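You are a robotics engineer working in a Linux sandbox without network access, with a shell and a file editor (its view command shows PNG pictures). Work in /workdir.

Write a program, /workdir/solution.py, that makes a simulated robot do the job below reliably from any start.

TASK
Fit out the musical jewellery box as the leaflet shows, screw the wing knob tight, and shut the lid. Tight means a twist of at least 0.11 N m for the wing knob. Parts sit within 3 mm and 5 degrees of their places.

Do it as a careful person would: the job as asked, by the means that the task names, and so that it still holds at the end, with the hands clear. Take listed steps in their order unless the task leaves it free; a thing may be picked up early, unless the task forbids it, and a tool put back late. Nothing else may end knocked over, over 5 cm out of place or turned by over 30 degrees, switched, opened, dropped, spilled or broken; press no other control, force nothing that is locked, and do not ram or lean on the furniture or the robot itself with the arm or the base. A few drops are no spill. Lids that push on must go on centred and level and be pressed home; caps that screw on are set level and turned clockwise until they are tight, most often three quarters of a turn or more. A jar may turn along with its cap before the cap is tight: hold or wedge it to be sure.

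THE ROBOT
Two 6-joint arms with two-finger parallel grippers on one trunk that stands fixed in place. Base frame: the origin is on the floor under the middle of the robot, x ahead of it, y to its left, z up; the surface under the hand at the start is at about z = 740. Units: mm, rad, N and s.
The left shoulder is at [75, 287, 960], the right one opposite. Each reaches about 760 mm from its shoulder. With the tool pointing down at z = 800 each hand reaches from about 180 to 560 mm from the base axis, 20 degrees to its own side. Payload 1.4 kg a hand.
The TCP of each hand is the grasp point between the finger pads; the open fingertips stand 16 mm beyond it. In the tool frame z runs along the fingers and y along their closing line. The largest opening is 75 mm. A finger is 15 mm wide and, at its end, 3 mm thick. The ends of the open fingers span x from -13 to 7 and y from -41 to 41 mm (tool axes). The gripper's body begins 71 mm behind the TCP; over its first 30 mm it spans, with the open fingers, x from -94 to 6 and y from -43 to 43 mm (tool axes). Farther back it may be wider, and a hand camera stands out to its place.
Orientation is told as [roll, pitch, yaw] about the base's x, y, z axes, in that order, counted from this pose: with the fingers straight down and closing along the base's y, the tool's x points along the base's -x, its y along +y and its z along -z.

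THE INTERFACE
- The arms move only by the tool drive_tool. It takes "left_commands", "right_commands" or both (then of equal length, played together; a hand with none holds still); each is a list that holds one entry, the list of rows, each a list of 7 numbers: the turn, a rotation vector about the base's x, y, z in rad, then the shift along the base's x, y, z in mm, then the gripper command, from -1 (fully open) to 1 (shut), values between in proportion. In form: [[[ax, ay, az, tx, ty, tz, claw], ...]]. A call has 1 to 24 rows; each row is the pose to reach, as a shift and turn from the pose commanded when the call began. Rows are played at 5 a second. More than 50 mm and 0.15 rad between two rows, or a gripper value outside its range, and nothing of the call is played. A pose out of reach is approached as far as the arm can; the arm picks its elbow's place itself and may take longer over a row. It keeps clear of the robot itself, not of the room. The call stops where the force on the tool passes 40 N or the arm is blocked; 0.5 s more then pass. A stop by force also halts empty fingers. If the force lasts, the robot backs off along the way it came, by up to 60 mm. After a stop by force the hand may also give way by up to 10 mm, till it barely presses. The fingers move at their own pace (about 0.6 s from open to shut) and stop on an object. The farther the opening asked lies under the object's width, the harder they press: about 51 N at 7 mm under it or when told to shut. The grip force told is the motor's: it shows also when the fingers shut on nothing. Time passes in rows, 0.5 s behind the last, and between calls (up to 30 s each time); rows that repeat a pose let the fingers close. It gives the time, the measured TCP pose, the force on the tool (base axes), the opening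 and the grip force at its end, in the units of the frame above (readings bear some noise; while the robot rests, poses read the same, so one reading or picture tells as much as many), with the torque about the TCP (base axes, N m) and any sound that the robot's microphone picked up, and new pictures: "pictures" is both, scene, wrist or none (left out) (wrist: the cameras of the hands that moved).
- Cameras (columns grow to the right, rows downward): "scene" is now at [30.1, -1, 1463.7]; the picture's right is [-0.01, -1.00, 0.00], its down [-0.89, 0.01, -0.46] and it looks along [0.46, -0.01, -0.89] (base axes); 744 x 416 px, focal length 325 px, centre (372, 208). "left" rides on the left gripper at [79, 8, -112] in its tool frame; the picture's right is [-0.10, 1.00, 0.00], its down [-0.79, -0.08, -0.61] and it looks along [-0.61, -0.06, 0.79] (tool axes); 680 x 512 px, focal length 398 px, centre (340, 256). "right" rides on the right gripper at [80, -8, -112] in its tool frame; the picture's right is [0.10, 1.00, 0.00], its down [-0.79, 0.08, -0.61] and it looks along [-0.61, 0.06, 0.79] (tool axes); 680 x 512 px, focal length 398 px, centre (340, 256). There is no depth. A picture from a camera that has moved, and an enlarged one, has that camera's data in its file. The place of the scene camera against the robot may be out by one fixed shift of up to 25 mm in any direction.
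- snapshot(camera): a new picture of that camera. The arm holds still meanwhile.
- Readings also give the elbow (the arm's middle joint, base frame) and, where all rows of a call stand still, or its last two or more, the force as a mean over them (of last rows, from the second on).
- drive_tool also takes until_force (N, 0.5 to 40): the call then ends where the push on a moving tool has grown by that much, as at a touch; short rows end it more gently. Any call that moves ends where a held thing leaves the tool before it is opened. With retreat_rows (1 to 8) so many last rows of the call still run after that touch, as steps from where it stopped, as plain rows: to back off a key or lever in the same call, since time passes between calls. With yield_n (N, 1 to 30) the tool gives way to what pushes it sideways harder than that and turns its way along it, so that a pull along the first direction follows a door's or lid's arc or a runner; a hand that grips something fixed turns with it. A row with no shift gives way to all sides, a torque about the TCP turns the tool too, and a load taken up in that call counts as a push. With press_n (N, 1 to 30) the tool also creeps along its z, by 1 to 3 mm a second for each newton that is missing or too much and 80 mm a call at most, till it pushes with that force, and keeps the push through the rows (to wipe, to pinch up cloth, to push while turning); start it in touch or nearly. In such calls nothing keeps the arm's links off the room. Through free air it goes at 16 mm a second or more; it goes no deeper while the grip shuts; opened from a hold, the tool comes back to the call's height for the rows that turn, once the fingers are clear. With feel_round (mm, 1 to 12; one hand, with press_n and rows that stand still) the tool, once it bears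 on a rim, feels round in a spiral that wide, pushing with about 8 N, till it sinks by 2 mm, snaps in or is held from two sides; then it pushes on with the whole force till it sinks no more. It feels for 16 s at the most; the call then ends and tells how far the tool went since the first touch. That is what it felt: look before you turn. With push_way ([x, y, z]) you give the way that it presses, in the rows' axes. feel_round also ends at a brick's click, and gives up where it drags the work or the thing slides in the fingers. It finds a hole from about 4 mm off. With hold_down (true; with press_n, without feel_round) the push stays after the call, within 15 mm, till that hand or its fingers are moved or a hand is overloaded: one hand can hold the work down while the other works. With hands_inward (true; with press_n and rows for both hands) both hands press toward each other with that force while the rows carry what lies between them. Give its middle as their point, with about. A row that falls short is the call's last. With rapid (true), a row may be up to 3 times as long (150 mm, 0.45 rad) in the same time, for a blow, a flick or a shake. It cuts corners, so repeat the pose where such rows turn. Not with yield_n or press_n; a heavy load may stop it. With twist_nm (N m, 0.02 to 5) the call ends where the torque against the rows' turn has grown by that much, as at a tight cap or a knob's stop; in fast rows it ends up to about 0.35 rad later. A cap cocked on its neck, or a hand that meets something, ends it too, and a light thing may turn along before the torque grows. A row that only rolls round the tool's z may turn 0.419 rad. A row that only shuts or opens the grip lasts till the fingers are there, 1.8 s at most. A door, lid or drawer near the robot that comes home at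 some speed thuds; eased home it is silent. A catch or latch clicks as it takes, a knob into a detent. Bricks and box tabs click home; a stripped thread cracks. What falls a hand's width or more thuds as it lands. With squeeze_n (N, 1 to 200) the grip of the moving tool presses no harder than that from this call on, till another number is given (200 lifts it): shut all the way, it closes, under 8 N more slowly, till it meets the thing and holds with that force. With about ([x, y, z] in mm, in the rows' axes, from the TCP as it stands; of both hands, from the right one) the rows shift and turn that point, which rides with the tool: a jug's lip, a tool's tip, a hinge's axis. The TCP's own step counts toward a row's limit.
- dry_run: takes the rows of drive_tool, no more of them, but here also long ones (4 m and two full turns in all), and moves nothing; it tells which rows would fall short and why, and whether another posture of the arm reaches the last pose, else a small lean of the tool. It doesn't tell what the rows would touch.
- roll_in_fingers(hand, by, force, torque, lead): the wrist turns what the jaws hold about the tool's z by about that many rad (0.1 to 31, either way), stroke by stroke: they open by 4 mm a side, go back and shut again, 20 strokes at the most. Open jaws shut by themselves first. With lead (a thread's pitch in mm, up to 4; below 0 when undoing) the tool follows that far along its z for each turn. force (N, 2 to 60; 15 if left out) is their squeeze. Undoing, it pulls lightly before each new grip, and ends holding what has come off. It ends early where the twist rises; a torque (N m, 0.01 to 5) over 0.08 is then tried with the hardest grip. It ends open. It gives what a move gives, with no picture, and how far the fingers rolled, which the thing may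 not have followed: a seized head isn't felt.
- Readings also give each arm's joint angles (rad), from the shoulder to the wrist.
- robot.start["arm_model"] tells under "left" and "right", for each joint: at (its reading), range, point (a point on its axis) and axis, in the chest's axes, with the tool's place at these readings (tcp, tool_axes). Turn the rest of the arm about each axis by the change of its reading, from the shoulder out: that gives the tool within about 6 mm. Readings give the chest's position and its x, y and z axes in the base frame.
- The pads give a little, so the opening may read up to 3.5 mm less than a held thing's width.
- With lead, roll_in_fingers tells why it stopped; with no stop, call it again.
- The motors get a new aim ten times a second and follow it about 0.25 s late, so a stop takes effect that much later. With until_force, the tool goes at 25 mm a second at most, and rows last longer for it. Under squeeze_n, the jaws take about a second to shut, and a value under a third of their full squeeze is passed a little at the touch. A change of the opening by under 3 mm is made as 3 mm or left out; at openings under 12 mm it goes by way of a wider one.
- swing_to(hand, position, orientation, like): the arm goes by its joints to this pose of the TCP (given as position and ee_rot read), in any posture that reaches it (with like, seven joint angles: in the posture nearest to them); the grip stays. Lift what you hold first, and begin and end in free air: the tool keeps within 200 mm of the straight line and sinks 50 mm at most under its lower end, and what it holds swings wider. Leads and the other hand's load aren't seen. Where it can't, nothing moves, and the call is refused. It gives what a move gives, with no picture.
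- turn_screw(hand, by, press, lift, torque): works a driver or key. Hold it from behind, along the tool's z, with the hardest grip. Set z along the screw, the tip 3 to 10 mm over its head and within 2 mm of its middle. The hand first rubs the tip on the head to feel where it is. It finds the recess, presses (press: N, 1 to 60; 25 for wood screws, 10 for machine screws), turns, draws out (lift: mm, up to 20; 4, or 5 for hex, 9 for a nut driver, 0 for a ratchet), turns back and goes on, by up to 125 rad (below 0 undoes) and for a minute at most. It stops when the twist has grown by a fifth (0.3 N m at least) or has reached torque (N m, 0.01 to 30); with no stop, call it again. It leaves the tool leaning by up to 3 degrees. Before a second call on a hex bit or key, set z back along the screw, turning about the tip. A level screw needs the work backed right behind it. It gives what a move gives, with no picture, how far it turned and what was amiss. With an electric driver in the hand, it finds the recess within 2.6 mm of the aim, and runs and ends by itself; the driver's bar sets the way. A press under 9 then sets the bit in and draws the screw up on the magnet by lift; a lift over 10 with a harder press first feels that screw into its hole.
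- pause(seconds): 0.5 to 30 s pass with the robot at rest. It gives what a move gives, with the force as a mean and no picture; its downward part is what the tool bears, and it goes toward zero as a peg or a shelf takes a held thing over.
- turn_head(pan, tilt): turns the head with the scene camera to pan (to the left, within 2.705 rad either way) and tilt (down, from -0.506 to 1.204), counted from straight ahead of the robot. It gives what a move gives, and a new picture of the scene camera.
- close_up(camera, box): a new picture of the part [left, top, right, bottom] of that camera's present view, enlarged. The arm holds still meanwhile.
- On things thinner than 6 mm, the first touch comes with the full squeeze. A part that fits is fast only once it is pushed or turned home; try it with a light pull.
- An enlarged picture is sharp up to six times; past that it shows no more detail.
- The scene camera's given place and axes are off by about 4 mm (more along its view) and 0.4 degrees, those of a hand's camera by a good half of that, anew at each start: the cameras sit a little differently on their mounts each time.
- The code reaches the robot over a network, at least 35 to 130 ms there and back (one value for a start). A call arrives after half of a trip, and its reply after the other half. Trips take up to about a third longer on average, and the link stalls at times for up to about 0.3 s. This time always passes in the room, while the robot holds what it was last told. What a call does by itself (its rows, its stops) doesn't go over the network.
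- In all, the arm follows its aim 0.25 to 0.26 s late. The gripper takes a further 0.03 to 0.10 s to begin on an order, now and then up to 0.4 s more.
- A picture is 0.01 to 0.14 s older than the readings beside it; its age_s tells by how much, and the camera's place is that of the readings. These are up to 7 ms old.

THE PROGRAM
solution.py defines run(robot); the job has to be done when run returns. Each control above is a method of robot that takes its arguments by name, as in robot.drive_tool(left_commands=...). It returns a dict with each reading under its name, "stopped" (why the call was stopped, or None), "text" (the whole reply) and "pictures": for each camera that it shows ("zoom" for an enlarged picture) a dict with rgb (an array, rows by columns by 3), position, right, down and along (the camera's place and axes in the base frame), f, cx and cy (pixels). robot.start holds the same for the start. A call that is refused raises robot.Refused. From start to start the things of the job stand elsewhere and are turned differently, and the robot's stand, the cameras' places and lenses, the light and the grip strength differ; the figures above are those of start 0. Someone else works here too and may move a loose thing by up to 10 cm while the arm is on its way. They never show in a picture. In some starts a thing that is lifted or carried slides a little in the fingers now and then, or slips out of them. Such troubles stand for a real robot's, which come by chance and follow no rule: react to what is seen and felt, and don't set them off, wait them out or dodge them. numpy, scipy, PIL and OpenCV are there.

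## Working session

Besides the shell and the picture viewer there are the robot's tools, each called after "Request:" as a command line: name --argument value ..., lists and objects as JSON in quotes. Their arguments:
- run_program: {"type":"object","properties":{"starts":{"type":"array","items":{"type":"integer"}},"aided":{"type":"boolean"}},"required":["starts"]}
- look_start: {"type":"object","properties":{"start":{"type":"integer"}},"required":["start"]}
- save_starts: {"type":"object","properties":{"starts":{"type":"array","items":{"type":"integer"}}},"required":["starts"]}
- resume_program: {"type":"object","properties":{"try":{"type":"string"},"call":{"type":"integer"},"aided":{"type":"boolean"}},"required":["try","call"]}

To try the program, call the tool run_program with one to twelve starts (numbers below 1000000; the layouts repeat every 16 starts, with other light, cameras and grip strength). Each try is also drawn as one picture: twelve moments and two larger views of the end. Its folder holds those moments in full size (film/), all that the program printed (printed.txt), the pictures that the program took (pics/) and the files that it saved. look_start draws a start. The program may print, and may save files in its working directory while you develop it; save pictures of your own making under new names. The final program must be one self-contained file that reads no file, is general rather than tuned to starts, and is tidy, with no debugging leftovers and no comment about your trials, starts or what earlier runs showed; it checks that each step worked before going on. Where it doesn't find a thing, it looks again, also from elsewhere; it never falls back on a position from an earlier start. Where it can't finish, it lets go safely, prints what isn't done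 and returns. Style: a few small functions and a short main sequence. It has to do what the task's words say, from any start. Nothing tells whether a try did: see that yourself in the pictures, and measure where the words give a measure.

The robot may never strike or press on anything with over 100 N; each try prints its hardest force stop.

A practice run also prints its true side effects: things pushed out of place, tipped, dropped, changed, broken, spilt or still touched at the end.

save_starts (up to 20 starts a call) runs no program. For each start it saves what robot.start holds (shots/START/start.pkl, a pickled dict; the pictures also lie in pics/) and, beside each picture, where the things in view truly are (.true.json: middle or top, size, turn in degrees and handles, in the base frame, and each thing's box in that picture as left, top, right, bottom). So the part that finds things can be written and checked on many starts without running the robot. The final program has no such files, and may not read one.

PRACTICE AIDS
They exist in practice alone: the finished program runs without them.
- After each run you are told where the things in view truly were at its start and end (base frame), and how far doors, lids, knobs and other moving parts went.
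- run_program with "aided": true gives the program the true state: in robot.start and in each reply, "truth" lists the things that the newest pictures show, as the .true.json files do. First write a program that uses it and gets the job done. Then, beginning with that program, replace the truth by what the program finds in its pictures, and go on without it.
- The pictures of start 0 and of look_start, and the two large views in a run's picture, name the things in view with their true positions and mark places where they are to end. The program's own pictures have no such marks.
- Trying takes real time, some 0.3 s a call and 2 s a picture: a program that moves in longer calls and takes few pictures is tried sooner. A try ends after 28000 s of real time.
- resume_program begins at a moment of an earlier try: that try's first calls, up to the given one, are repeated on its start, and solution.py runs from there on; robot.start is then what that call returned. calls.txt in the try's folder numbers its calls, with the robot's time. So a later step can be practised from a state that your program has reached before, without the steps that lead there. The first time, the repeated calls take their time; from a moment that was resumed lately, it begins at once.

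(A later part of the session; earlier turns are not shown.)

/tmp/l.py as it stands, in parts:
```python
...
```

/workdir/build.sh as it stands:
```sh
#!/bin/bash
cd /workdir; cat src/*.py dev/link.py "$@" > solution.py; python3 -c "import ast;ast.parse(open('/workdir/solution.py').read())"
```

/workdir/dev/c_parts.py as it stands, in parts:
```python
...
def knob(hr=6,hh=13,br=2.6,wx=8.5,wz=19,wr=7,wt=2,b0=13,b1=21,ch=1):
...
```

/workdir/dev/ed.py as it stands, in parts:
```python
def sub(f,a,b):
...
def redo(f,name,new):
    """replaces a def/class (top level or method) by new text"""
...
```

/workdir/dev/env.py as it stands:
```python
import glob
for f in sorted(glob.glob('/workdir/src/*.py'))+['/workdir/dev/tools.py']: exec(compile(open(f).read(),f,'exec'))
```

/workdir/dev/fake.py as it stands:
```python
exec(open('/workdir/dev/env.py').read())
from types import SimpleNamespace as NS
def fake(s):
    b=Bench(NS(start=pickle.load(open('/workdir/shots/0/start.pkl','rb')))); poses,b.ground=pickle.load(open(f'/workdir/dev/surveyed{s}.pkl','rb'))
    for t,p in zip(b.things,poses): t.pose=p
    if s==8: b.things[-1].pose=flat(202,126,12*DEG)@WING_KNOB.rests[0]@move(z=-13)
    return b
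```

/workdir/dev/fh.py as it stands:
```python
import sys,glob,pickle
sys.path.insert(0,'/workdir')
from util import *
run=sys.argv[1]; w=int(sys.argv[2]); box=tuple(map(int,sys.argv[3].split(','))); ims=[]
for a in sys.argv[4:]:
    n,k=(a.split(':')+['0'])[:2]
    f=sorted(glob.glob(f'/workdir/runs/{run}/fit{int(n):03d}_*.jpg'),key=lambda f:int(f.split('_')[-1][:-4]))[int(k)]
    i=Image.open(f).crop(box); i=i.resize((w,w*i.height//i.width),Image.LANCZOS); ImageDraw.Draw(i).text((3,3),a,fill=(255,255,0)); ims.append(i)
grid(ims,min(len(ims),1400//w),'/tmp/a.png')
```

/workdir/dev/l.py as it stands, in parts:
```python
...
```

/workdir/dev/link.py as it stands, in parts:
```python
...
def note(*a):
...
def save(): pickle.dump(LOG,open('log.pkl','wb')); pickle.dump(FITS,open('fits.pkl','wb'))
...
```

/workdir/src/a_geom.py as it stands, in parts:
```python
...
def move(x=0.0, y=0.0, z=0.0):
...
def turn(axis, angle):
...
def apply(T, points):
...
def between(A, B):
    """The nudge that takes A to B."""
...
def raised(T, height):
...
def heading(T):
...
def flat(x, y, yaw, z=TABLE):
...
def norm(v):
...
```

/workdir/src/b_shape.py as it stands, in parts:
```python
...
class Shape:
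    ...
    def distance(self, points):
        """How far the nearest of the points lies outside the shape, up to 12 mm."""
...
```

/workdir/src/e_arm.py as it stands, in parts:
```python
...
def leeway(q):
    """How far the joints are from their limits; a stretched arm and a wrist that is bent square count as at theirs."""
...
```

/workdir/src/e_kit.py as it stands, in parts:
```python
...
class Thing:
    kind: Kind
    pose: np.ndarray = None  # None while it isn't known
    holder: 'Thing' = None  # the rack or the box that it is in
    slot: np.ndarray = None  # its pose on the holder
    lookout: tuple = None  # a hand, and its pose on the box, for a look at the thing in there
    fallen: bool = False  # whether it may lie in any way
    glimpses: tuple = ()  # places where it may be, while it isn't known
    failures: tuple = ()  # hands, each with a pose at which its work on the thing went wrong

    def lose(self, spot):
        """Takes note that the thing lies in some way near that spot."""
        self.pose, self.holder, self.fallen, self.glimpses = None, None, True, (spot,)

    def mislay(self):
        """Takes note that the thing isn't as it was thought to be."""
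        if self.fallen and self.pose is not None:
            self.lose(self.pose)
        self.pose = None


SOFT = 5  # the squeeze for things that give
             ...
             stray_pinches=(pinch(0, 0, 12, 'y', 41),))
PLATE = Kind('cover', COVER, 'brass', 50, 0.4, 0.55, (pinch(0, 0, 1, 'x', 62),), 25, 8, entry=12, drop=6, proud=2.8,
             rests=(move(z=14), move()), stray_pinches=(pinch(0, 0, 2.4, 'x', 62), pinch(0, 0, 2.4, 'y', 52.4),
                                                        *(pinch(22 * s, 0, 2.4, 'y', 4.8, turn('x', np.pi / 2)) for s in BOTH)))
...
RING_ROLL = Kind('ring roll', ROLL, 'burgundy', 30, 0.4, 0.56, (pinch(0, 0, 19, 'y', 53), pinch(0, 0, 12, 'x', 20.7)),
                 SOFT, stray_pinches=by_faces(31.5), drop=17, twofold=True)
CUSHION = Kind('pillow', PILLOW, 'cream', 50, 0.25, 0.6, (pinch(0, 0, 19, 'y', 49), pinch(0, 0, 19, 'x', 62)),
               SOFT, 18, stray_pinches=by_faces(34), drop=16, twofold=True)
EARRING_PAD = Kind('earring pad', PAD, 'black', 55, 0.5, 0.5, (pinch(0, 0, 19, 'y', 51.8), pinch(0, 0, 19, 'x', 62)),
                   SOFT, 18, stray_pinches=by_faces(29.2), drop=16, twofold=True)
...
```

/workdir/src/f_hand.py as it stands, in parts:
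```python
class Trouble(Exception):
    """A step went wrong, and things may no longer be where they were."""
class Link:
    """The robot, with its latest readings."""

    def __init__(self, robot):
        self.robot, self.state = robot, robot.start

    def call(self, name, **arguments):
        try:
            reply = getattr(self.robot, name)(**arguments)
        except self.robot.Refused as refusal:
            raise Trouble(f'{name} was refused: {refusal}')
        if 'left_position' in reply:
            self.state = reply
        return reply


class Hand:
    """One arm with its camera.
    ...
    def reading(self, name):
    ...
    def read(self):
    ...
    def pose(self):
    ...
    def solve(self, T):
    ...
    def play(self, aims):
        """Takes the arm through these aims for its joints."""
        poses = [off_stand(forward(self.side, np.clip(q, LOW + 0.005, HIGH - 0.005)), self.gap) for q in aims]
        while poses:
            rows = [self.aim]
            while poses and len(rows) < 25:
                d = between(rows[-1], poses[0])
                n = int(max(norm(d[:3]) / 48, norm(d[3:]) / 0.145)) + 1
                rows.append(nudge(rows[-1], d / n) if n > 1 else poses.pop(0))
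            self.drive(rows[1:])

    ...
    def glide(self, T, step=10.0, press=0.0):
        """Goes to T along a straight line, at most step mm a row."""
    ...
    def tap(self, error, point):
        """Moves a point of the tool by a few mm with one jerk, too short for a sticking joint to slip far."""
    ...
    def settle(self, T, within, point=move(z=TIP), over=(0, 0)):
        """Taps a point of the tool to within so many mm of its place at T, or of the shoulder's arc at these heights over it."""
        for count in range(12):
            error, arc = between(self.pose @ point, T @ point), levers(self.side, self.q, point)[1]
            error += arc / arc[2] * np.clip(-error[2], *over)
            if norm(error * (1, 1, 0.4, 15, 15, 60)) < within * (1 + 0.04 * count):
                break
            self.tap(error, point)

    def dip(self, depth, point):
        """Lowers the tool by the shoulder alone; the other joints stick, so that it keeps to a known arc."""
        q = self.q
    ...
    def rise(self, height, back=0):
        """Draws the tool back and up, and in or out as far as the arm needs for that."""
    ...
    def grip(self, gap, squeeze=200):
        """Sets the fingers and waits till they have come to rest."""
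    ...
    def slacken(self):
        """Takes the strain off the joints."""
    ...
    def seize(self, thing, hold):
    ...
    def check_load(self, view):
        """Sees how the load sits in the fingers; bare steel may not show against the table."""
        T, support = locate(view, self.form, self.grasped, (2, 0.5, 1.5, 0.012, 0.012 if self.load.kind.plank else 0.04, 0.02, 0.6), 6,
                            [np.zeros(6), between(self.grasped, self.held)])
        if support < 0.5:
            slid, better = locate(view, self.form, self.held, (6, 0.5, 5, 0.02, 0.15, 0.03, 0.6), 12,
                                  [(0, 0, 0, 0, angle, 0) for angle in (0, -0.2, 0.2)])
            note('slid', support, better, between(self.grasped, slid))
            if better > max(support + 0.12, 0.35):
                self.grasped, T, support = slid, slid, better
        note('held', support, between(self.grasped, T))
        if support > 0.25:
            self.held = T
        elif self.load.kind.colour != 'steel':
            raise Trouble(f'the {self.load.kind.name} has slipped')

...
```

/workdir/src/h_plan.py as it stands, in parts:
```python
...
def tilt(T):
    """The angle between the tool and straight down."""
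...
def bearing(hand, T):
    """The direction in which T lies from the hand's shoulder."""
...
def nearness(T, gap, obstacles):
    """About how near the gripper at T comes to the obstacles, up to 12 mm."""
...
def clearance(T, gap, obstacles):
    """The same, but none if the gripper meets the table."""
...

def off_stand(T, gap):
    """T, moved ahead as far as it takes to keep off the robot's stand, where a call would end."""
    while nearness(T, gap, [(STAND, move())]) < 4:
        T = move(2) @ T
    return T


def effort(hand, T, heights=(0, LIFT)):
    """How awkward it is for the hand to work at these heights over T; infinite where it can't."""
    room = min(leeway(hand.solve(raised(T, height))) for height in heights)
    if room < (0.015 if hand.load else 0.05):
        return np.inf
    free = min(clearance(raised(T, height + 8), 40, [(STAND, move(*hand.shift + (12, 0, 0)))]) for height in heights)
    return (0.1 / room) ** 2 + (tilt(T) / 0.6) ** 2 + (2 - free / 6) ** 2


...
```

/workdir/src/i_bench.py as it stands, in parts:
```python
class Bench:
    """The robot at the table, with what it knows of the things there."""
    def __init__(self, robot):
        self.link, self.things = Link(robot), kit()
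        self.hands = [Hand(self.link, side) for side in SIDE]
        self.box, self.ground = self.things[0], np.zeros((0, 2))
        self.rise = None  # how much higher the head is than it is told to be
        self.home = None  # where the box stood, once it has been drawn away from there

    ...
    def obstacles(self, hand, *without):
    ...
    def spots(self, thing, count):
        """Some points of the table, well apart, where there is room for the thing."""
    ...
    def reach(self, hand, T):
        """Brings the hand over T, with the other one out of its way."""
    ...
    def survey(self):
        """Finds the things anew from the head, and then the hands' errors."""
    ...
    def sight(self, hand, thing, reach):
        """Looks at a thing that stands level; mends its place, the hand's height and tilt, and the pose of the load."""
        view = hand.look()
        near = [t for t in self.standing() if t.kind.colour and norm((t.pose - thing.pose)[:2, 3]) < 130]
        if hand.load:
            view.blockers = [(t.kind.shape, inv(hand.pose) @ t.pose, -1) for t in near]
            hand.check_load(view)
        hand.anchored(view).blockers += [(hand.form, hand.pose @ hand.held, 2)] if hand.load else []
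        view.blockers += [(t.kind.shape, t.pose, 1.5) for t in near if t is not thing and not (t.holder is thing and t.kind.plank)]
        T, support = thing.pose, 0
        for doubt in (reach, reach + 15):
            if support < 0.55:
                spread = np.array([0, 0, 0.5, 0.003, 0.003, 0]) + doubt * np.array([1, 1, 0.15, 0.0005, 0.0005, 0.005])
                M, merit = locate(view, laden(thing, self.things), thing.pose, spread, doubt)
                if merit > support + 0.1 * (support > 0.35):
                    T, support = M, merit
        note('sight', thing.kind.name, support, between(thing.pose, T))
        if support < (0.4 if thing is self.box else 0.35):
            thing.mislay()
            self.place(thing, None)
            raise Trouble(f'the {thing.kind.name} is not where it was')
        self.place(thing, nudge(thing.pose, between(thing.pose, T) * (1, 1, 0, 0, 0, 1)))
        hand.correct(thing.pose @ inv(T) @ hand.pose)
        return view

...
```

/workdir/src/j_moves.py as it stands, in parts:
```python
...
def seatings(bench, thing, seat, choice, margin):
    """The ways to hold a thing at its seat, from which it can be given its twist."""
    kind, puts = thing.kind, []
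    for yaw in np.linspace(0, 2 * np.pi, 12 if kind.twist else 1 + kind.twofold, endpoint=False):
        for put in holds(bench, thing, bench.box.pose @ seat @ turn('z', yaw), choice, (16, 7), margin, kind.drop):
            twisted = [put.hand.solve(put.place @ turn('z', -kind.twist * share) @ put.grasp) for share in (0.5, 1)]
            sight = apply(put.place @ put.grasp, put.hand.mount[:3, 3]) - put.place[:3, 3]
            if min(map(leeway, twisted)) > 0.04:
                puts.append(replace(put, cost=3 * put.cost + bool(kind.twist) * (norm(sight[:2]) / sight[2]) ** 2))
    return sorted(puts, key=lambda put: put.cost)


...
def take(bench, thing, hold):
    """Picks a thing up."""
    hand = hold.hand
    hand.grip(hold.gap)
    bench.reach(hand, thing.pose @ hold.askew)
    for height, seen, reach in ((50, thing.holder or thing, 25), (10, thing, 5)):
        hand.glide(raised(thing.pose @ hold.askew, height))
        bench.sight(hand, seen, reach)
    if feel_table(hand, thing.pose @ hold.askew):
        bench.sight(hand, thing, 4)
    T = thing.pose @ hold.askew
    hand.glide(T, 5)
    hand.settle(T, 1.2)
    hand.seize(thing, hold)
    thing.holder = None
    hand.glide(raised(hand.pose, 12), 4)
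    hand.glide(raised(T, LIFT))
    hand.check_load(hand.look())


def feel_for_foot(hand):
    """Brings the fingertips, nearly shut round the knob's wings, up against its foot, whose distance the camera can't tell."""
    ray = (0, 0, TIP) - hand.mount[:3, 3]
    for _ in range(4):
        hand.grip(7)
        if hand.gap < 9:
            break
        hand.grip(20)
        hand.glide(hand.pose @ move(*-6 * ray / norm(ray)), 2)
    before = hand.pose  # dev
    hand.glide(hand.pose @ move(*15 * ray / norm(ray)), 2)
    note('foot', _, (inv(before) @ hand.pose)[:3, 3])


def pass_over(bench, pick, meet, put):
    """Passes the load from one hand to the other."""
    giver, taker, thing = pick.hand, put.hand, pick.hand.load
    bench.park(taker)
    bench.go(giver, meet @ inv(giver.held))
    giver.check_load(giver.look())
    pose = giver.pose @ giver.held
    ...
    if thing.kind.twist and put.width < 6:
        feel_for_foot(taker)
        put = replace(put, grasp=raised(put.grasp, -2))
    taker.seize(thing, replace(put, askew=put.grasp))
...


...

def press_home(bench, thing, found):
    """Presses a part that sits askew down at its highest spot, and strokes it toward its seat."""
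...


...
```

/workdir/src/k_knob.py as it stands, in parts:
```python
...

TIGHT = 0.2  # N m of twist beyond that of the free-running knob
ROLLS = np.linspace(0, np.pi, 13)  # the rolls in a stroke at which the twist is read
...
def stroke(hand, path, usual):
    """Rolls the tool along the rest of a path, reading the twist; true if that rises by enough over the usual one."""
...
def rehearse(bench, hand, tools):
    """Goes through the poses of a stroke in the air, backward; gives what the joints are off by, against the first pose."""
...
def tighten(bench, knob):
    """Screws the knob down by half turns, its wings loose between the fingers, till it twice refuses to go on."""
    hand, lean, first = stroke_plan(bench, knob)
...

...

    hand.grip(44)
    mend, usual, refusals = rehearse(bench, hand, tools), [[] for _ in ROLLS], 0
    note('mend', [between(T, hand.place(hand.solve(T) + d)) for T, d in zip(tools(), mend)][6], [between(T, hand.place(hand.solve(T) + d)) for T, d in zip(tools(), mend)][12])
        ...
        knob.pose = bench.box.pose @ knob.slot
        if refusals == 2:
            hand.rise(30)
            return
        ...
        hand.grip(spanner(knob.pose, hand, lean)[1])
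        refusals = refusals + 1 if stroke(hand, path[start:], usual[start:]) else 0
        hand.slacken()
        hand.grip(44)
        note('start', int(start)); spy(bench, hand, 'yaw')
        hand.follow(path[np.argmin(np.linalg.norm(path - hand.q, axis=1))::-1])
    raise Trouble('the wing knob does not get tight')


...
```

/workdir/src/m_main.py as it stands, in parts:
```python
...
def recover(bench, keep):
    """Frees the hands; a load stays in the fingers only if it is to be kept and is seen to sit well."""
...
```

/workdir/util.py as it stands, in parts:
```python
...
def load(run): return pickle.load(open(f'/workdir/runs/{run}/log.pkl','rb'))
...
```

View /workdir/runs/050_start132/film.png

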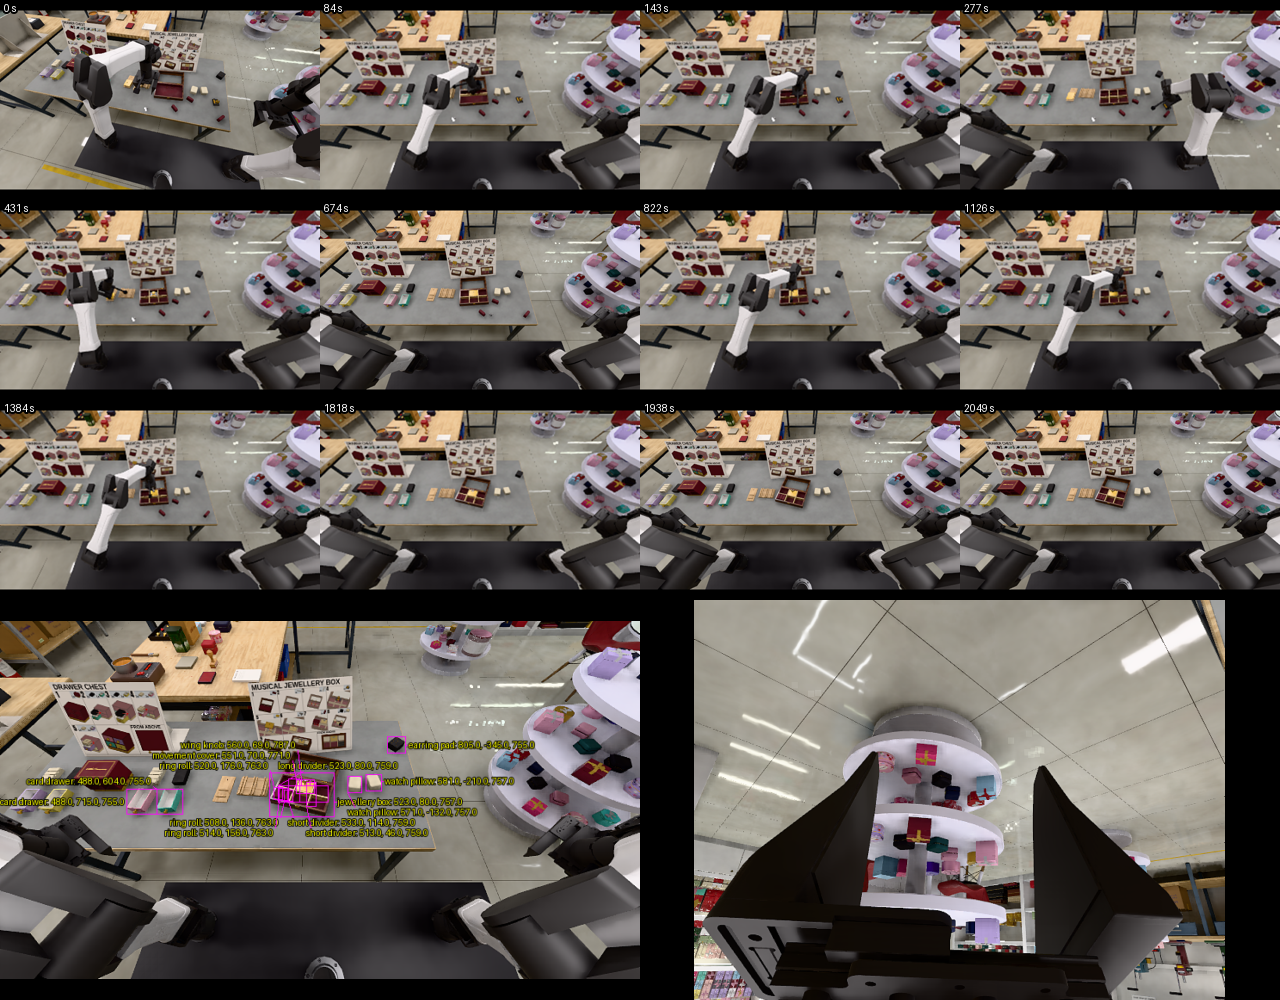

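```bash
cd /workdir && cp -r src old/src_052pre && cat > /tmp/e.py <<'E'
exec(open('/workdir/dev/ed.py').read())
# 1 both aims
sub('f_hand.py','''    """The robot, with its latest readings."""

    def __init__(self, robot):
        self.robot, self.state = robot, robot.start
''','''    """The robot, with its latest readings and its hands."""

    def __init__(self, robot):
        self.robot, self.state = robot, robot.start
        self.hands = [Hand(self, side) for side in SIDE]
''')
sub('f_hand.py','''            self.state = reply
        return reply
''','''            self.state = reply
        for hand in self.hands if reply.get('stopped') else ():  # a stop leaves both hands commanded to where they are
            hand.aim = hand.read
        return reply
''')
sub('i_bench.py',"self.hands = [Hand(self.link, side) for side in SIDE]\n        self.box, self.ground = self.things[0], np.zeros((0, 2))",
 "self.hands, self.box, self.ground = self.link.hands, self.things[0], np.zeros((0, 2))")
# 2 stand
redo('h_plan.py','off_stand','''
def off_stand(T, gap):
    """T, moved ahead or up as little as it takes to keep off the robot's stand, where a call would end."""
    poses = (move(*way) @ T for step in range(0, 400, 2) for way in ((step, 0, 0), (0, 0, step)))
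    return next(M for M in poses if nearness(M, gap, [(STAND, move())]) >= 4)
''')
sub('h_plan.py',"free = min(clearance(raised(T, height + 8), 40, [(STAND, move(*hand.shift + (12, 0, 0)))]) for height in heights)",
 "free = min(nearness(raised(T, height), 40, [(STAND, move(*hand.shift + (12, 0, 2)))]) for height in heights)")
sub('f_hand.py','''        """Taps a point of the tool to within so many mm of its place at T, or of the shoulder's arc at these heights over it."""
''','''        """Taps a point of the tool to within so many mm of its place at T, or of the shoulder's arc at these heights over it.

        Gives the distance that is left."""
''')
sub('f_hand.py','''            self.tap(error, point)

    def dip''','''            self.tap(error, point)
        return norm(error[:3])

    def dip''')
sub('j_moves.py','''    hand.settle(T, 1.2)
    hand.seize(thing, hold)
''','''    if hand.settle(T, 1.2) > 7:
        raise Trouble(f'the fingers do not get down to the {thing.kind.name}')
    if thing.kind.twist and hold.width < 6:
        shut_round_wings(hand, 4)
    hand.seize(thing, hold)
''')
sub('f_hand.py',"        if support > 0.25:\n            self.held = T","        if support > (0.42 if self.load.kind.plank else 0.25):\n            self.held = T")
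# 4a
redo('j_moves.py','feel_for_foot','''
def shut_round_wings(hand, step):
    """Nearly shuts the fingers round the knob's wings, backing off by that step while they meet its foot; gives the way there."""
    ray = (0, 0, TIP) - hand.mount[:3, 3]
    for _ in range(4):
        hand.grip(7)
        if hand.gap < 9:
            break
        hand.grip(20)
        hand.glide(hand.pose @ move(*-step * ray / norm(ray)), 2)
    note('wings', _)
    return ray / norm(ray)
''')
sub('j_moves.py','''        feel_for_foot(taker)
''','''        ray = shut_round_wings(taker, 6)
        taker.glide(taker.pose @ move(*15 * ray), 2)  # up against the foot, whose distance the camera can't tell
''')
E
python3 /tmp/e.py && grep -n "sight wing\|seize\|peck" runs/050_start132/notes.txt | sed -n 30,60p | cut -c1-150
```

```text
199:477 721s sight wing knob 0.52 [1.9 -7.1 -1.3 -0.3 -0.3 0.3]
200:479 724s sight wing knob 0.53 [-2.0 -1.4 1.2 0.0 -0.0 0.2]
201:484 730s seize 10.50 4
207:515 789s sight wing knob 0.51 [1.8 -4.6 1.7 -0.3 -0.0 -0.3]
208:517 791s sight wing knob 0.52 [-0.7 -0.4 0.5 -0.1 -0.0 -0.3]
209:523 799s seize 3.10 4
216:545 829s peck [-2.0 0.0 3.8 -0.1 -0.2 -0.1] [-3.6 1.4 -1.8 0.1 0.3 -0.1] 3.50 [-0.04, 0.0, -0.02]
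217:559 844s peck [-0.5 0.0 4.4 -0.4 -0.8 -0.1] [-1.3 1.0 0.9 -0.3 -0.4 -0.0] 4.00 [0.0, 0.1, -0.04]
218:569 855s peck [1.4 -0.6 4.7 -0.6 -1.2 -0.2] [0.2 -0.1 0.8 -0.5 -0.9 -0.2] 5.20 [0.02, 0.1, -0.02]
219:571 859s peck [1.5 -0.5 3.8 -0.6 -1.1 -0.1] [0.8 0.0 0.6 -0.5 -0.9 -0.1] 5.10 [0.05, 0.05, 0.02]
220:581 870s peck [1.3 -1.3 5.3 -0.4 -0.8 0.0] [0.2 -0.1 0.7 -0.3 -0.4 -0.0] 3.60 [0.02, 0.07, -0.01]
221:583 874s peck [1.1 -0.6 4.4 -0.3 -0.8 0.1] [-0.3 0.1 0.8 -0.3 -0.5 0.0] 5.00 [0.0, 0.09, 0.0]
222:592 884s peck [1.3 -0.7 3.4 -0.7 -1.2 0.1] [1.0 0.4 0.8 -0.6 -1.1 0.3] 4.10 [0.06, 0.08, 0.01]
225:607 906s peck [2.2 -0.6 6.7 -0.2 -0.4 -0.1] [0.3 0.9 -1.2 0.1 0.3 0.0] 4.10 [0.0, 0.05, 0.02]
226:616 917s peck [0.7 -0.3 3.9 -0.3 -0.7 -0.1] [-0.2 0.5 -0.1 -0.2 -0.4 -0.0] 4.50 [0.01, 0.1, 0.04]
227:630 932s peck [-0.2 -1.1 2.7 -0.3 -0.7 -0.0] [-0.7 -0.7 -0.2 -0.2 -0.5 -0.0] 4.00 [0.06, 0.05, -0.02]
228:644 947s peck [2.4 -0.8 8.5 -0.9 -1.9 -0.1] [-0.2 -0.3 -0.3 -0.5 -1.1 -0.1] 4.40 [0.05, 0.05, 0.01]
229:658 962s peck [0.9 -1.0 2.3 -0.7 -1.3 -0.0] [-0.1 -0.4 -0.2 -0.6 -1.1 -0.1] 5.00 [0.04, 0.08, -0.02]
230:663 969s peck [1.0 -0.9 3.7 -0.4 -0.9 -0.1] [0.0 -0.6 -0.3 -0.3 -0.6 -0.1] 4.50 [0.03, 0.06, 0.02]
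231:672 979s peck [0.6 -0.5 3.9 -0.5 -1.0 0.0] [-0.8 0.5 -0.4 -0.3 -0.6 0.1] 3.60 [0.02, 0.08, 0.01]
234:690 1005s peck [0.2 -0.0 4.0 -0.5 -0.8 0.1] [-2.4 2.2 -6.8 0.0 0.2 0.1] 2.80 [0.03, 0.09, -0.01]
242:704 1025s peck [3.2 -1.5 12.2 -0.2 -0.2 -0.0] [0.8 0.6 1.0 0.3 0.8 0.1] 5.50 [0.0, 0.09, -0.03]
243:718 1041s peck [2.0 -0.5 2.8 -0.3 -0.9 0.1] [1.6 0.3 0.4 -0.3 -0.6 0.1] 4.90 [0.01, 0.07, 0.01]
244:724 1048s peck [1.1 -0.3 4.0 -0.2 -0.4 -0.0] [-0.3 0.7 -1.3 0.0 0.1 0.0] 5.10 [0.01, 0.04, 0.02]
345:1072 1583s seize 43.00 53
353:1088 1606s peck [2.5 -0.9 5.8 -0.3 -0.7 0.1] [-5.4 0.4 -10.5 0.5 1.4 -0.0] 0.40 [-0.03, 0.02, 0.0]
366:1109 1636s seize 45.10 53
374:1130 1666s peck [3.8 -0.8 10.3 -0.3 -1.3 0.1] [-4.6 1.1 -8.7 0.2 1.2 0.1] 2.00 [-0.01, -0.01, -0.01]
388:1150 1701s seize 17.10 20.70
392:1169 1727s peck [6.1 1.8 10.9 0.7 -1.4 -0.2] [-0.6 -1.7 -2.1 -0.1 0.4 -0.3] 5.40 [-0.12, -0.08, -0.02]
396:1189 1761s seize 43.00 53
```

```bash
cd /workdir && cat > /tmp/e.py <<'E'
exec(open('/workdir/dev/ed.py').read())
# 4b, 4c
sub('k_knob.py',"TIGHT = 0.2  #","TIGHT = 0.17  #")
sub('k_knob.py','till it twice refuses to go on."""','till it refuses twice or takes the box along."""')
sub('k_knob.py',"mend, usual, refusals = rehearse(bench, hand, tools), [[] for _ in ROLLS], 0","mend, usual = rehearse(bench, hand, tools), [[] for _ in ROLLS]")
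sub('k_knob.py',"        if refusals == 2:\n","        if len(knob.refusals) > 1 or any(between(bench.box.pose, before)[5] > 2.5 * DEG for before in knob.refusals):\n")
sub('k_knob.py',"        refusals = refusals + 1 if stroke(hand, path[start:], usual[start:]) else 0\n","        knob.refusals = (*knob.refusals, bench.box.pose) if stroke(hand, path[start:], usual[start:]) else ()\n")
sub('k_knob.py',"        note('start', int(start)); spy(bench, hand, 'yaw')\n","        note('start', int(start))\n")
sub('e_kit.py',"    failures: tuple = ()  # hands, each with a pose at which its work on the thing went wrong\n",
"""    failures: tuple = ()  # hands, each with a pose at which its work on the thing went wrong
    presses: int = 0  # how often it has been pressed home since it was let go
    refusals: tuple = ()  # for each of the last strokes at which it would not turn, the pose of the box before it
""")
sub('i_bench.py',"""        for doubt in (reach, reach + 15):
""","""        for doubt, yaws in ((reach, [0]), (reach + 15, (0, -0.13, 0.13, -0.26) if thing is self.box else [0])):
""")
sub('i_bench.py',"thing.pose, spread, doubt)","thing.pose, spread, doubt, [(0, 0, 0, 0, 0, yaw) for yaw in yaws])")
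# 5
sub('j_moves.py',"""                puts.append(replace(put, cost=3 * put.cost + bool(kind.twist) * (norm(sight[:2]) / sight[2]) ** 2))
""","""                unseen = (norm(sight[:2]) / sight[2]) ** 2 if kind.twist else 9 * (kind is RING_ROLL and put.width < 30)
                puts.append(replace(put, cost=3 * put.cost + unseen))
""")
sub('e_kit.py',"drop=6, proud=2.8,","drop=6, proud=3.5,")
redo('j_moves.py','press_home','''
def touching(bench, thing, points):
    """The hand and the poses of the tool with which shut fingertips best get to these points by a thing; None if there is no way."""
    ways = []
    for hand, lean, roll in product(bench.hands, np.radians(range(0, 71, 10)), (0, -1.6, 1.6)):
        for yaw in (bearing(hand, thing.pose), heading(bench.box.pose) + np.pi / 2):
            tool = flat(0, 0, yaw, (3 if roll else 6) * np.sin(lean)) @ turn('y', -lean) @ turn('z', roll) @ DOWN @ move(z=-TIP)
            poses = [move(*point) @ tool for point in points]
            ways.append((max(effort(hand, T) for T in poses) + abs(roll) / 2, hand, poses))
    return next(((hand, poses) for cost, hand, poses in sorted(ways, key=lambda way: way[0]) if cost < np.inf and all(
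        clearance(raised(T, 3), 0, bench.obstacles(hand, thing if k else None)) > 0.5 for k, T in enumerate(poses))), None)


def rub(bench, thing, points, press):
    """Brings shut fingertips down by a thing and takes them through these points, pressing down with so many N; true if done."""
    way, anchor = touching(bench, thing, points), thing.holder or thing
    if way is None:
        return False
    hand, poses = way[0], inv(anchor.pose) @ way[1]
    hand.grip(60)
    bench.reach(hand, anchor.pose @ poses[0])
    hand.glide(raised(anchor.pose @ poses[0], 45))
    bench.sight(hand, anchor, 20)
    first, *others = anchor.pose @ poses
    hand.grip(0, SOFT)
    hand.glide(raised(first, 12 if press else 30))
    hand.settle(first, 1, over=(8, 35))
    hand.glide(raised(first, -0.75 * press), 3)
    hand.glide(hand.pose, 3, press)
    note('touch', apply(hand.pose, (0, 0, TIP)) - apply(first, (0, 0, TIP)), hand.reading('contact_force'))
    for T in others:
        hand.glide(T, 2, press)
    note('rubbed', apply(hand.pose, (0, 0, TIP)) - apply(T, (0, 0, TIP)), hand.reading('contact_force'))
    hand.slacken()
    hand.glide(raised(hand.pose, 15), 4)
    hand.rise(30)
    hand.grip(60)
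    return True


def press_home(bench, thing, found):
    """Presses a part that sits askew down at its highest spot, working it to and fro toward its seat."""
    shape = thing.kind.shape
    sides = [-1] if thing.kind is PLATE else BOTH  # the cover would tip under a push at its back
    spot = max(((*shape.high[:2] * 0.6 * signs, shape.high[2]) for signs in product(BOTH, sides)), key=lambda spot: apply(found, spot)[2])
    top, home = apply(found, spot), apply(thing.pose, spot)
    way = np.r_[(home - top)[:2], 0] / norm((home - top)[:2])
    note('pressed', top - home)
    thing.presses += 1
    rub(bench, thing, [top, home + 3 * way, home - way], 4)


def rake(bench, thing):
    """Drags a thing that no hand can take toward a free spot of the table, with the fingertips on its top."""
    corners = apply(thing.pose, thing.kind.shape.corners)
    top = np.r_[(corners.min(0) + corners.max(0))[:2] / 2, corners[:, 2].max()]
    others = bench.obstacles(bench.hands[0], thing, thing.holder)[1:]
    ways = [np.r_[way, 0] * min(1, 100 / norm(way)) for way in np.array(bench.spots(thing, 12)).reshape(-1, 2) - top[:2]]
    ways.sort(key=lambda way: way[0] - 10 * min(
        shape.distance(apply(inv(T), np.vstack([corners + share * way for share in (0.3, 0.6, 1)]))) for shape, T in others))
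    if not any(rub(bench, thing, [top + (0, 0, 0), top + way], 3) for way in ways[:4]):
        thing.mislay()
        raise Trouble(f'no hand can take the {thing.kind.name}')
    thing.lose(move(*ways[0]) @ thing.pose)
''')
E
python3 /tmp/e.py
cat > dev/_rake.py <<'E'

def run(robot):
    b=Bench(robot)
    try:
        b.survey()
        for kind in (EARRING_PAD,CUSHION,RING_ROLL):
            th=max((t for t in b.things if t.kind is kind and t.pose is not None),key=lambda t:t.pose[0,3])
            note('before',kind.name,th.pose[:3,3],heading(th.pose)/DEG)
            try: rake(b,th)
            except Trouble as t: note('TROUBLE',t); recover(b,False)
            b.survey()
            note('after',th.pose is not None and (th.pose[:3,3],heading(th.pose)/DEG,th.pose[2,2]))
    finally: save()
E
cat > /tmp/t.py <<'E'
exec(open('/workdir/dev/fake.py').read())
b=fake(4); th=[t for t in b.things if t.kind is EARRING_PAD][0]
for dx in (-15,0,10,20,30,40):
    w=touching(b,th,[th.pose[:3,3]+(dx,0,29.6),th.pose[:3,3]+(-100,0,29.6)])
    print(dx, w and (w[0].side,round(tilt(w[1][0])/DEG),w[0].solve(w[1][0]).round(2)))
print(b.spots(th,12))
E
python3 /tmp/t.py
```

```text
-15 ('right', 50, array([-0.04,  1.27,  0.96,  0.04,  1.48, -1.68]))
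0 ('right', 50, array([-0.04,  1.36,  0.77,  0.14,  1.48, -1.68]))
10 ('right', 60, array([-0.04,  1.36,  0.93, -0.19,  1.47, -1.66]))
20 ('right', 60, array([-0.04,  1.42,  0.8 , -0.13,  1.47, -1.66]))
30 ('right', 70, array([-0.15,  1.53,  0.74, -0.35,  1.5 ,  1.58]))
40 None
[array([ 360., -180.]), array([360., 120.]), array([380., 260.]), array([400., -80.]), array([ 420., -260.])]
```

```bash
cd /workdir && ./build.sh dev/_rake.py && python3 dev/undef.py
```

```text
undefined BLOB in run
undefined FIRST in run
unused ['TAG', 'TRUTH', 'run', 'sys', 'time']
```

Request:
run_program --starts '[4,20]'

```text
start 4: the program ran to its end; ended at 289 s after 142 calls; force stops 0; side effects: none; picture: runs/052_start4/film.png
truly, at the start (base frame, mm): jewellery box middle [521.0, 61.0, 757.0], turned -85.0 degrees; long divider middle [572.0, 331.0, 761.0], turned -4.0 degrees; short divider middle [569.0, 286.0, 761.0], turned -4.0 degrees; short divider middle [566.0, 241.0, 761.0], turned -4.0 degrees; music movement middle [503.0, -305.0, 757.0], turned -170.0 degrees; movement cover middle [533.0, 409.0, 756.0], turned -4.0 degrees; ring roll middle [384.0, -4.0, 757.0], turned -43.0 degrees; ring roll middle [482.0, -109.0, 757.0], turned 151.0 degrees; ring roll middle [373.0, -330.0, 757.0], turned -134.0 degrees; watch pillow middle [581.0, -210.0, 757.0], turned -168.0 degrees; watch pillow middle [571.0, -132.0, 757.0], turned -10.0 degrees; earring pad middle [779.0, -351.0, 755.0], turned -32.0 degrees; wing knob middle [339.0, 199.0, 746.0], turned -142.0 degrees; divider rack middle [569.0, 286.0, 748.0], turned -94.0 degrees; parts rest middle [558.0, 407.0, 747.0], turned -4.0 degrees
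truly, at the end (base frame, mm): jewellery box middle [521.0, 61.0, 757.0], turned -85.0 degrees; long divider middle [572.0, 331.0, 761.0], turned -4.0 degrees; short divider middle [569.0, 286.0, 761.0], turned -4.0 degrees; short divider middle [566.0, 241.0, 761.0], turned -4.0 degrees; music movement middle [503.0, -305.0, 757.0], turned -170.0 degrees; movement cover middle [533.0, 409.0, 756.0], turned -4.0 degrees; ring roll middle [384.0, -4.0, 757.0], turned -43.0 degrees; ring roll middle [466.0, -103.0, 750.0], turned -24.0 degrees; ring roll middle [373.0, -330.0, 757.0], turned -134.0 degrees; watch pillow middle [582.0, -209.0, 757.0], turned -168.0 degrees; watch pillow middle [571.0, -132.0, 757.0], turned -10.0 degrees; earring pad middle [749.0, -333.0, 771.0], turned -28.0 degrees; wing knob middle [339.0, 199.0, 746.0], turned -142.0 degrees; jewellery box glass lid middle [655.0, 71.0, 753.0], turned to 180.0 degrees (shut 0.0, open 180.0); divider rack middle [569.0, 286.0, 748.0], turned -94.0 degrees; card drawer middle [488.0, 604.0, 755.0], turned -87.0 degrees
truly, parts that move: jewellery box glass lid turns from 0 (shut) to 180 (open) degrees: 180 at the start, 180 to 180 on the way, 180 at the end

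start 20: the program ran to its end; ended at 304 s after 143 calls; force stops 0; side effects: none; picture: runs/052_start20/film.png
truly, at the start (base frame, mm): jewellery box middle [521.0, 61.0, 757.0], turned -85.0 degrees; long divider middle [572.0, 331.0, 761.0], turned -4.0 degrees; short divider middle [569.0, 286.0, 761.0], turned -4.0 degrees; short divider middle [565.0, 241.0, 761.0], turned -4.0 degrees; music movement middle [503.0, -304.0, 757.0], turned -170.0 degrees; movement cover middle [533.0, 410.0, 756.0], turned -4.0 degrees; ring roll middle [384.0, -4.0, 757.0], turned -43.0 degrees; ring roll middle [482.0, -109.0, 757.0], turned 151.0 degrees; ring roll middle [373.0, -330.0, 757.0], turned -134.0 degrees; watch pillow middle [581.0, -210.0, 757.0], turned -168.0 degrees; watch pillow middle [571.0, -132.0, 757.0], turned -10.0 degrees; wing knob middle [339.0, 199.0, 746.0], turned -142.0 degrees; card drawer middle [488.0, 605.0, 755.0], turned -87.0 degrees; parts rest middle [558.0, 408.0, 747.0], turned -4.0 degrees; card drawer middle [488.0, 716.0, 755.0], turned -94.0 degrees; divider rack middle [569.0, 286.0, 748.0], turned -94.0 degrees
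truly, at the end (base frame, mm): jewellery box middle [521.0, 61.0, 757.0], turned -85.0 degrees; long divider middle [572.0, 331.0, 761.0], turned -4.0 degrees; short divider middle [569.0, 286.0, 761.0], turned -4.0 degrees; short divider middle [565.0, 241.0, 761.0], turned -4.0 degrees; music movement middle [503.0, -304.0, 757.0], turned -170.0 degrees; movement cover middle [533.0, 410.0, 756.0], turned -4.0 degrees; ring roll middle [384.0, -4.0, 757.0], turned -43.0 degrees; ring roll middle [473.0, -94.0, 750.0], turned -16.0 degrees; ring roll middle [373.0, -330.0, 757.0], turned -134.0 degrees; watch pillow middle [526.0, -191.0, 757.0], turned -167.0 degrees; watch pillow middle [571.0, -132.0, 757.0], turned -10.0 degrees; earring pad middle [746.0, -329.0, 771.0], turned -31.0 degrees; wing knob middle [339.0, 199.0, 746.0], turned -142.0 degrees; jewellery box glass lid middle [655.0, 72.0, 753.0], turned to 180.0 degrees (shut 0.0, open 180.0); divider rack middle [569.0, 286.0, 748.0], turned -94.0 degrees; card drawer middle [488.0, 605.0, 755.0], turned -87.0 degrees
truly, parts that move: jewellery box glass lid turns from 0 (shut) to 180 (open) degrees: 180 at the start, 180 to 180 on the way, 180 at the end
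```

```bash
cd /workdir; grep -E "before|after|touch|rubbed|TROUBLE|sight|STOP|SOUND" runs/052_start4/notes.txt runs/052_start20/notes.txt | cut -d: -f2- | cut -c1-150
```

```text
24 46s before earring pad [ 776.57 -354.17  738.2 ] 147.87
28 55s sight earring pad 0.78 [-2.7 3.5 1.3 -0.4 -0.2 0.1]
36 68s touch [ 0.19  0.9  -0.75] [5.3, -1.2, 1.9]
39 81s rubbed [-13.45  -2.93 -27.55] [4.3, -1.1, -2.5]
65 129s after (array([ 758.54, -342.01,  769.98]), np.float64(-27.320366673908712), np.float64(2.220446049250313e-16))
65 129s before pillow [ 576.4  -210.79  739.04] 11.87
69 136s sight pillow 0.82 [-3.1 -0.7 0.2 -0.2 0.0 -0.1]
76 148s touch [0.79 0.27 1.89] [0.1, -0.1, 1.1]
79 161s rubbed [-13.31  -4.91 -14.9 ] [3.4, 0.2, -0.7]
103 208s after (array([ 577.2 , -210.06,  739.13]), np.float64(11.743289736207752), np.float64(1.0))
103 208s before ring roll [ 477.12 -109.35  738.34] 152.70
107 214s sight ring roll 0.86 [-2.3 -2.0 0.1 -0.2 -0.3 -1.2]
113 226s touch [2.6  1.1  2.29] [0.2, -0.6, 1.2]
116 238s rubbed [ -7.2   -5.42 -11.5 ] [4.3, 1.8, -0.5]
142 288s after (array([ 474.69, -109.56,  748.71]), np.float64(-23.648866267783834), np.float64(2.220446049250313e-16))
24 48s before earring pad [ 795.09 -357.71  737.26] 147.60
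28 57s sight earring pad 0.61 [0.9 4.1 2.0 -0.3 0.1 0.2]
35 70s touch [ 1.   -0.83  4.56] [0.1, -0.2, 2.1]
38 82s rubbed [-13.55  -2.57 -24.92] [5.3, 0.5, -0.5]
63 133s after (array([ 774.24, -342.38,  768.62]), np.float64(-31.41511846726231), np.float64(2.220446049250313e-16))
63 133s before pillow [ 596.38 -214.27  737.69] 11.40
67 140s sight pillow 0.82 [-59.4 18.9 3.9 -0.2 -0.2 1.5]
75 154s touch [-1.04  1.08  0.43] [1.6, 1.2, 2.2]
78 166s rubbed [-12.85  -3.45 -12.14] [3.5, 0.2, -2.2]
103 218s after (array([ 585.76, -136.06,  738.78]), np.float64(169.29933175647122), np.float64(1.0))
103 218s before ring roll [ 497.61 -112.86  737.6 ] 151.23
107 224s sight ring roll 0.80 [-1.4 -0.7 0.4 -0.5 -0.5 -0.3]
114 237s touch [5.67 4.38 6.77] [-0.7, 0.5, 1.1]
117 249s rubbed [ -8.8   -5.87 -12.31] [3.1, 1.6, -1.9]
143 304s after (array([ 503.22, -102.05,  748.78]), np.float64(164.17948142009718), np.float64(2.220446049250313e-16))
```

```bash
cd /workdir && cat > /tmp/t.py <<'E'
exec(open('/workdir/dev/fake.py').read())
b=fake(4); h=b.hands[1]; c=np.array([779,-351]); br=bearing(h,move(*c))
for room in (0.05,0.0):
  print('room',room)
  for z in (16,19,22):
    out=[]
    for yaw in (0,-10,-20,-28):
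        best=(-99,0)
        for lean in range(40,71,2):
            L=lean*DEG
            for sh in range(30,-50,-1):
                T=flat(*c,br+yaw*DEG,TABLE+z+6*np.sin(L))@move(sh)@turn('y',-L)@DOWN@move(z=-TIP)
                if leeway(h.solve(T))>room:
                    if clearance(T,75,[])>0: best=max(best,(sh,lean))
                    break
        out.append(best)
    print(z,out)
E
python3 /tmp/t.py; sed -n '/STEP fit the earring/,/TROUBLE/p' runs/050_start132/notes.txt | cut -c1-150; python3 dev/fh.py 050_start132 460 0,0,680,512 $(ls runs/050_start132/fit123*.jpg | sed -E 's/.*fit([0-9]+)_.*/\1/' | uniq | tr '\n' ' ')
```

```text
room 0.05
16 [(-15, 54), (-18, 54), (-28, 54), (-44, 54)]
19 [(-9, 56), (-12, 56), (-21, 56), (-37, 56)]
22 [(-8, 56), (-11, 56), (-21, 56), (-37, 56)]
room 0.0
16 [(-10, 54), (-13, 54), (-23, 54), (-38, 54)]
19 [(-4, 56), (-7, 56), (-16, 56), (-31, 56)]
22 [(-4, 56), (-7, 56), (-16, 56), (-31, 56)]
1216 1796s STEP fit the earring pad
1216 1796s way earring pad inf None
1216 1796s way earring pad inf None
1216 1796s way earring pad 13.90 [('right', 55, 51.8, 75, 0), ('right', 55, 51.8, 67.8, 0)]
1222 1826s sight earring pad 0.61 [-0.2 -1.1 1.0 -0.5 0.3 -0.3]
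1224 1828s sight earring pad 0.38 [-0.1 1.9 1.2 -0.1 -0.9 0.5]
1239 1849s seize 0.30 51.80
1239 1849s TROUBLE the fingers missed the earring padls: cannot access 'runs/050_start132/fit123*.jpg': No such file or directory
Traceback (most recent call last):
  File "/workdir/dev/fh.py", line 9, in <module>
    grid(ims,min(len(ims),1400//w),'/tmp/a.png')
    ~~~~^^^^^^^^^^^^^^^^^^^^^^^^^^^^^^^^^^^^^^^^
  File "/workdir/util.py", line 10, in grid
    w=max(i.width for i in ims);h=max(i.height for i in ims)
ValueError: max() iterable argument is empty
```

View /tmp/a.png

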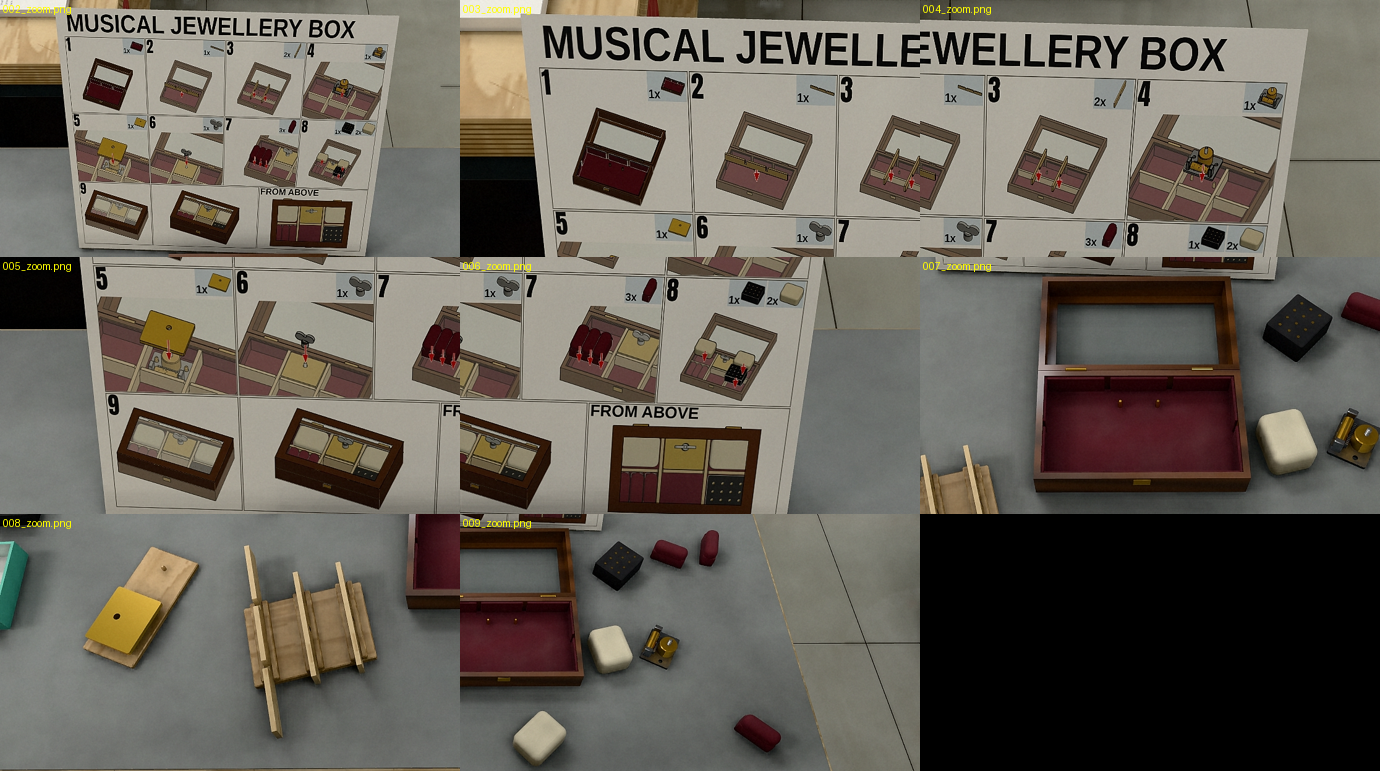

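```bash
cd /workdir && python3 dev/l.py 050_start132 right 1222 1240 | cut -c1-200; python3 dev/fh.py 050_start132 600 0,0,680,512 1222 1224
```

```text
1223 6 [ 755.5 -344.4  792.7] [-0.068  1.317  0.761  0.066  1.564  0.033] [1.6, 0.4, 1.2] 74.9 [-0.01  0.    0.    1.42  2.6  -3.37]
1224 snapshot
1225 4 [ 756.  -343.4  785.6] [-0.066  1.322  0.791  0.015  1.559  0.021] [0.8, -0.1, 1.0] 74.9 [ 0.01 -0.01  0.03  0.03  5.94 -0.79]
1226 2 [ 753.1 -345.7  779.1] [-0.07   1.327  0.798  0.016  1.561  0.027] [-2.2, 0.8, 0.5] 74.9 [  0.02   0.07  -0.03 -10.73   3.87 -23.28]
1227 2 [ 754.3 -338.4  779.7] [-0.059  1.328  0.797  0.012  1.563  0.025] [3.4, 0.0, 0.0] 74.9 [ 0.   -0.02  0.04  4.13 30.67 -0.24]
1228 3 [ 749.9 -344.5  774. ] [-0.068  1.322  0.825  0.001  1.562  0.025] [-3.8, -0.1, 1.0] 74.9 [ -0.01  -0.07  -0.05   8.9  -32.86  32.61]
1229 2 [ 751.5 -343.4  775.1] [-0.066  1.324  0.82  -0.004  1.562  0.025] [0.0, -0.4, 0.1] 74.9 [-0.   -0.07  0.01  9.05  3.27 26.77]
1230 2 [ 752.7 -343.3  776.4] [-0.066  1.323  0.824 -0.015  1.562  0.024] [-2.4, -0.4, 0.5] 74.9 [-0.01 -0.1   0.01 16.23  5.4  39.8 ]
1231 2 [ 752.9 -341.5  776.1] [-0.063  1.324  0.823 -0.015  1.563  0.025] [4.6, -0.3, -0.9] 74.9 [-0.01 -0.08  0.01 13.78  4.55 39.39]
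1232 2 [ 752.5 -343.5  775.7] [-0.066  1.325  0.822 -0.013  1.562  0.024] [2.6, 0.2, 0.1] 74.9 [ 0.01 -0.06  0.    8.86 -5.4  37.43]
1233 2 [ 753.7 -343.3  776.9] [-0.066  1.324  0.826 -0.025  1.562  0.024] [3.8, -0.1, -0.1] 74.9 [-0.   -0.03  0.    4.67  1.25  5.05]
1234 2 [ 752.6 -342.6  776. ] [-0.065  1.322  0.83  -0.022  1.564  0.025] [1.8, 0.7, 0.8] 74.9 [-0.   -0.04  0.    6.67  2.25 37.81]
1235 2 [ 750.2 -340.7  774. ] [-0.062  1.313  0.854 -0.033  1.562  0.024] [2.9, -0.4, -1.1] 74.9 [ 0.01 -0.08  0.02 11.86  3.77 44.18]
1236 2 [ 744.4 -339.4  765.2] [-0.061  1.311  0.88  -0.036  1.564  0.026] [6.1, -0.3, -0.1] 74.9 [ -0.01  -0.08  -0.02  10.62 -13.66  41.03]
1237 3 [ 746.9 -339.9  774.3] [-0.061  1.291  0.899 -0.058  1.563  0.025] [2.7, 0.3, 0.7] 74.9 [ -0.01  -0.08  -0.02   9.55 -14.59  36.14]
1238 1 [ 747.  -339.8  774.6] [-0.061  1.291  0.898 -0.057  1.563  0.025] [3.6, 0.0, -0.1] 74.9 [-0.   -0.02  0.    2.5  -0.5   9.1 ]
1239 1 [ 746.8 -339.7  774.4] [-0.061  1.291  0.9   -0.059  1.565  0.025] [4.7, -0.2, -0.5] 0.3 [0. 0. 0. 0. 0. 0.]
1240 1 [ 746.7 -339.8  774.3] [-0.061  1.29   0.901 -0.06   1.565  0.025] [4.3, 0.3, -1.0] 12.2 [0. 0. 0. 0. 0. 0.]
```

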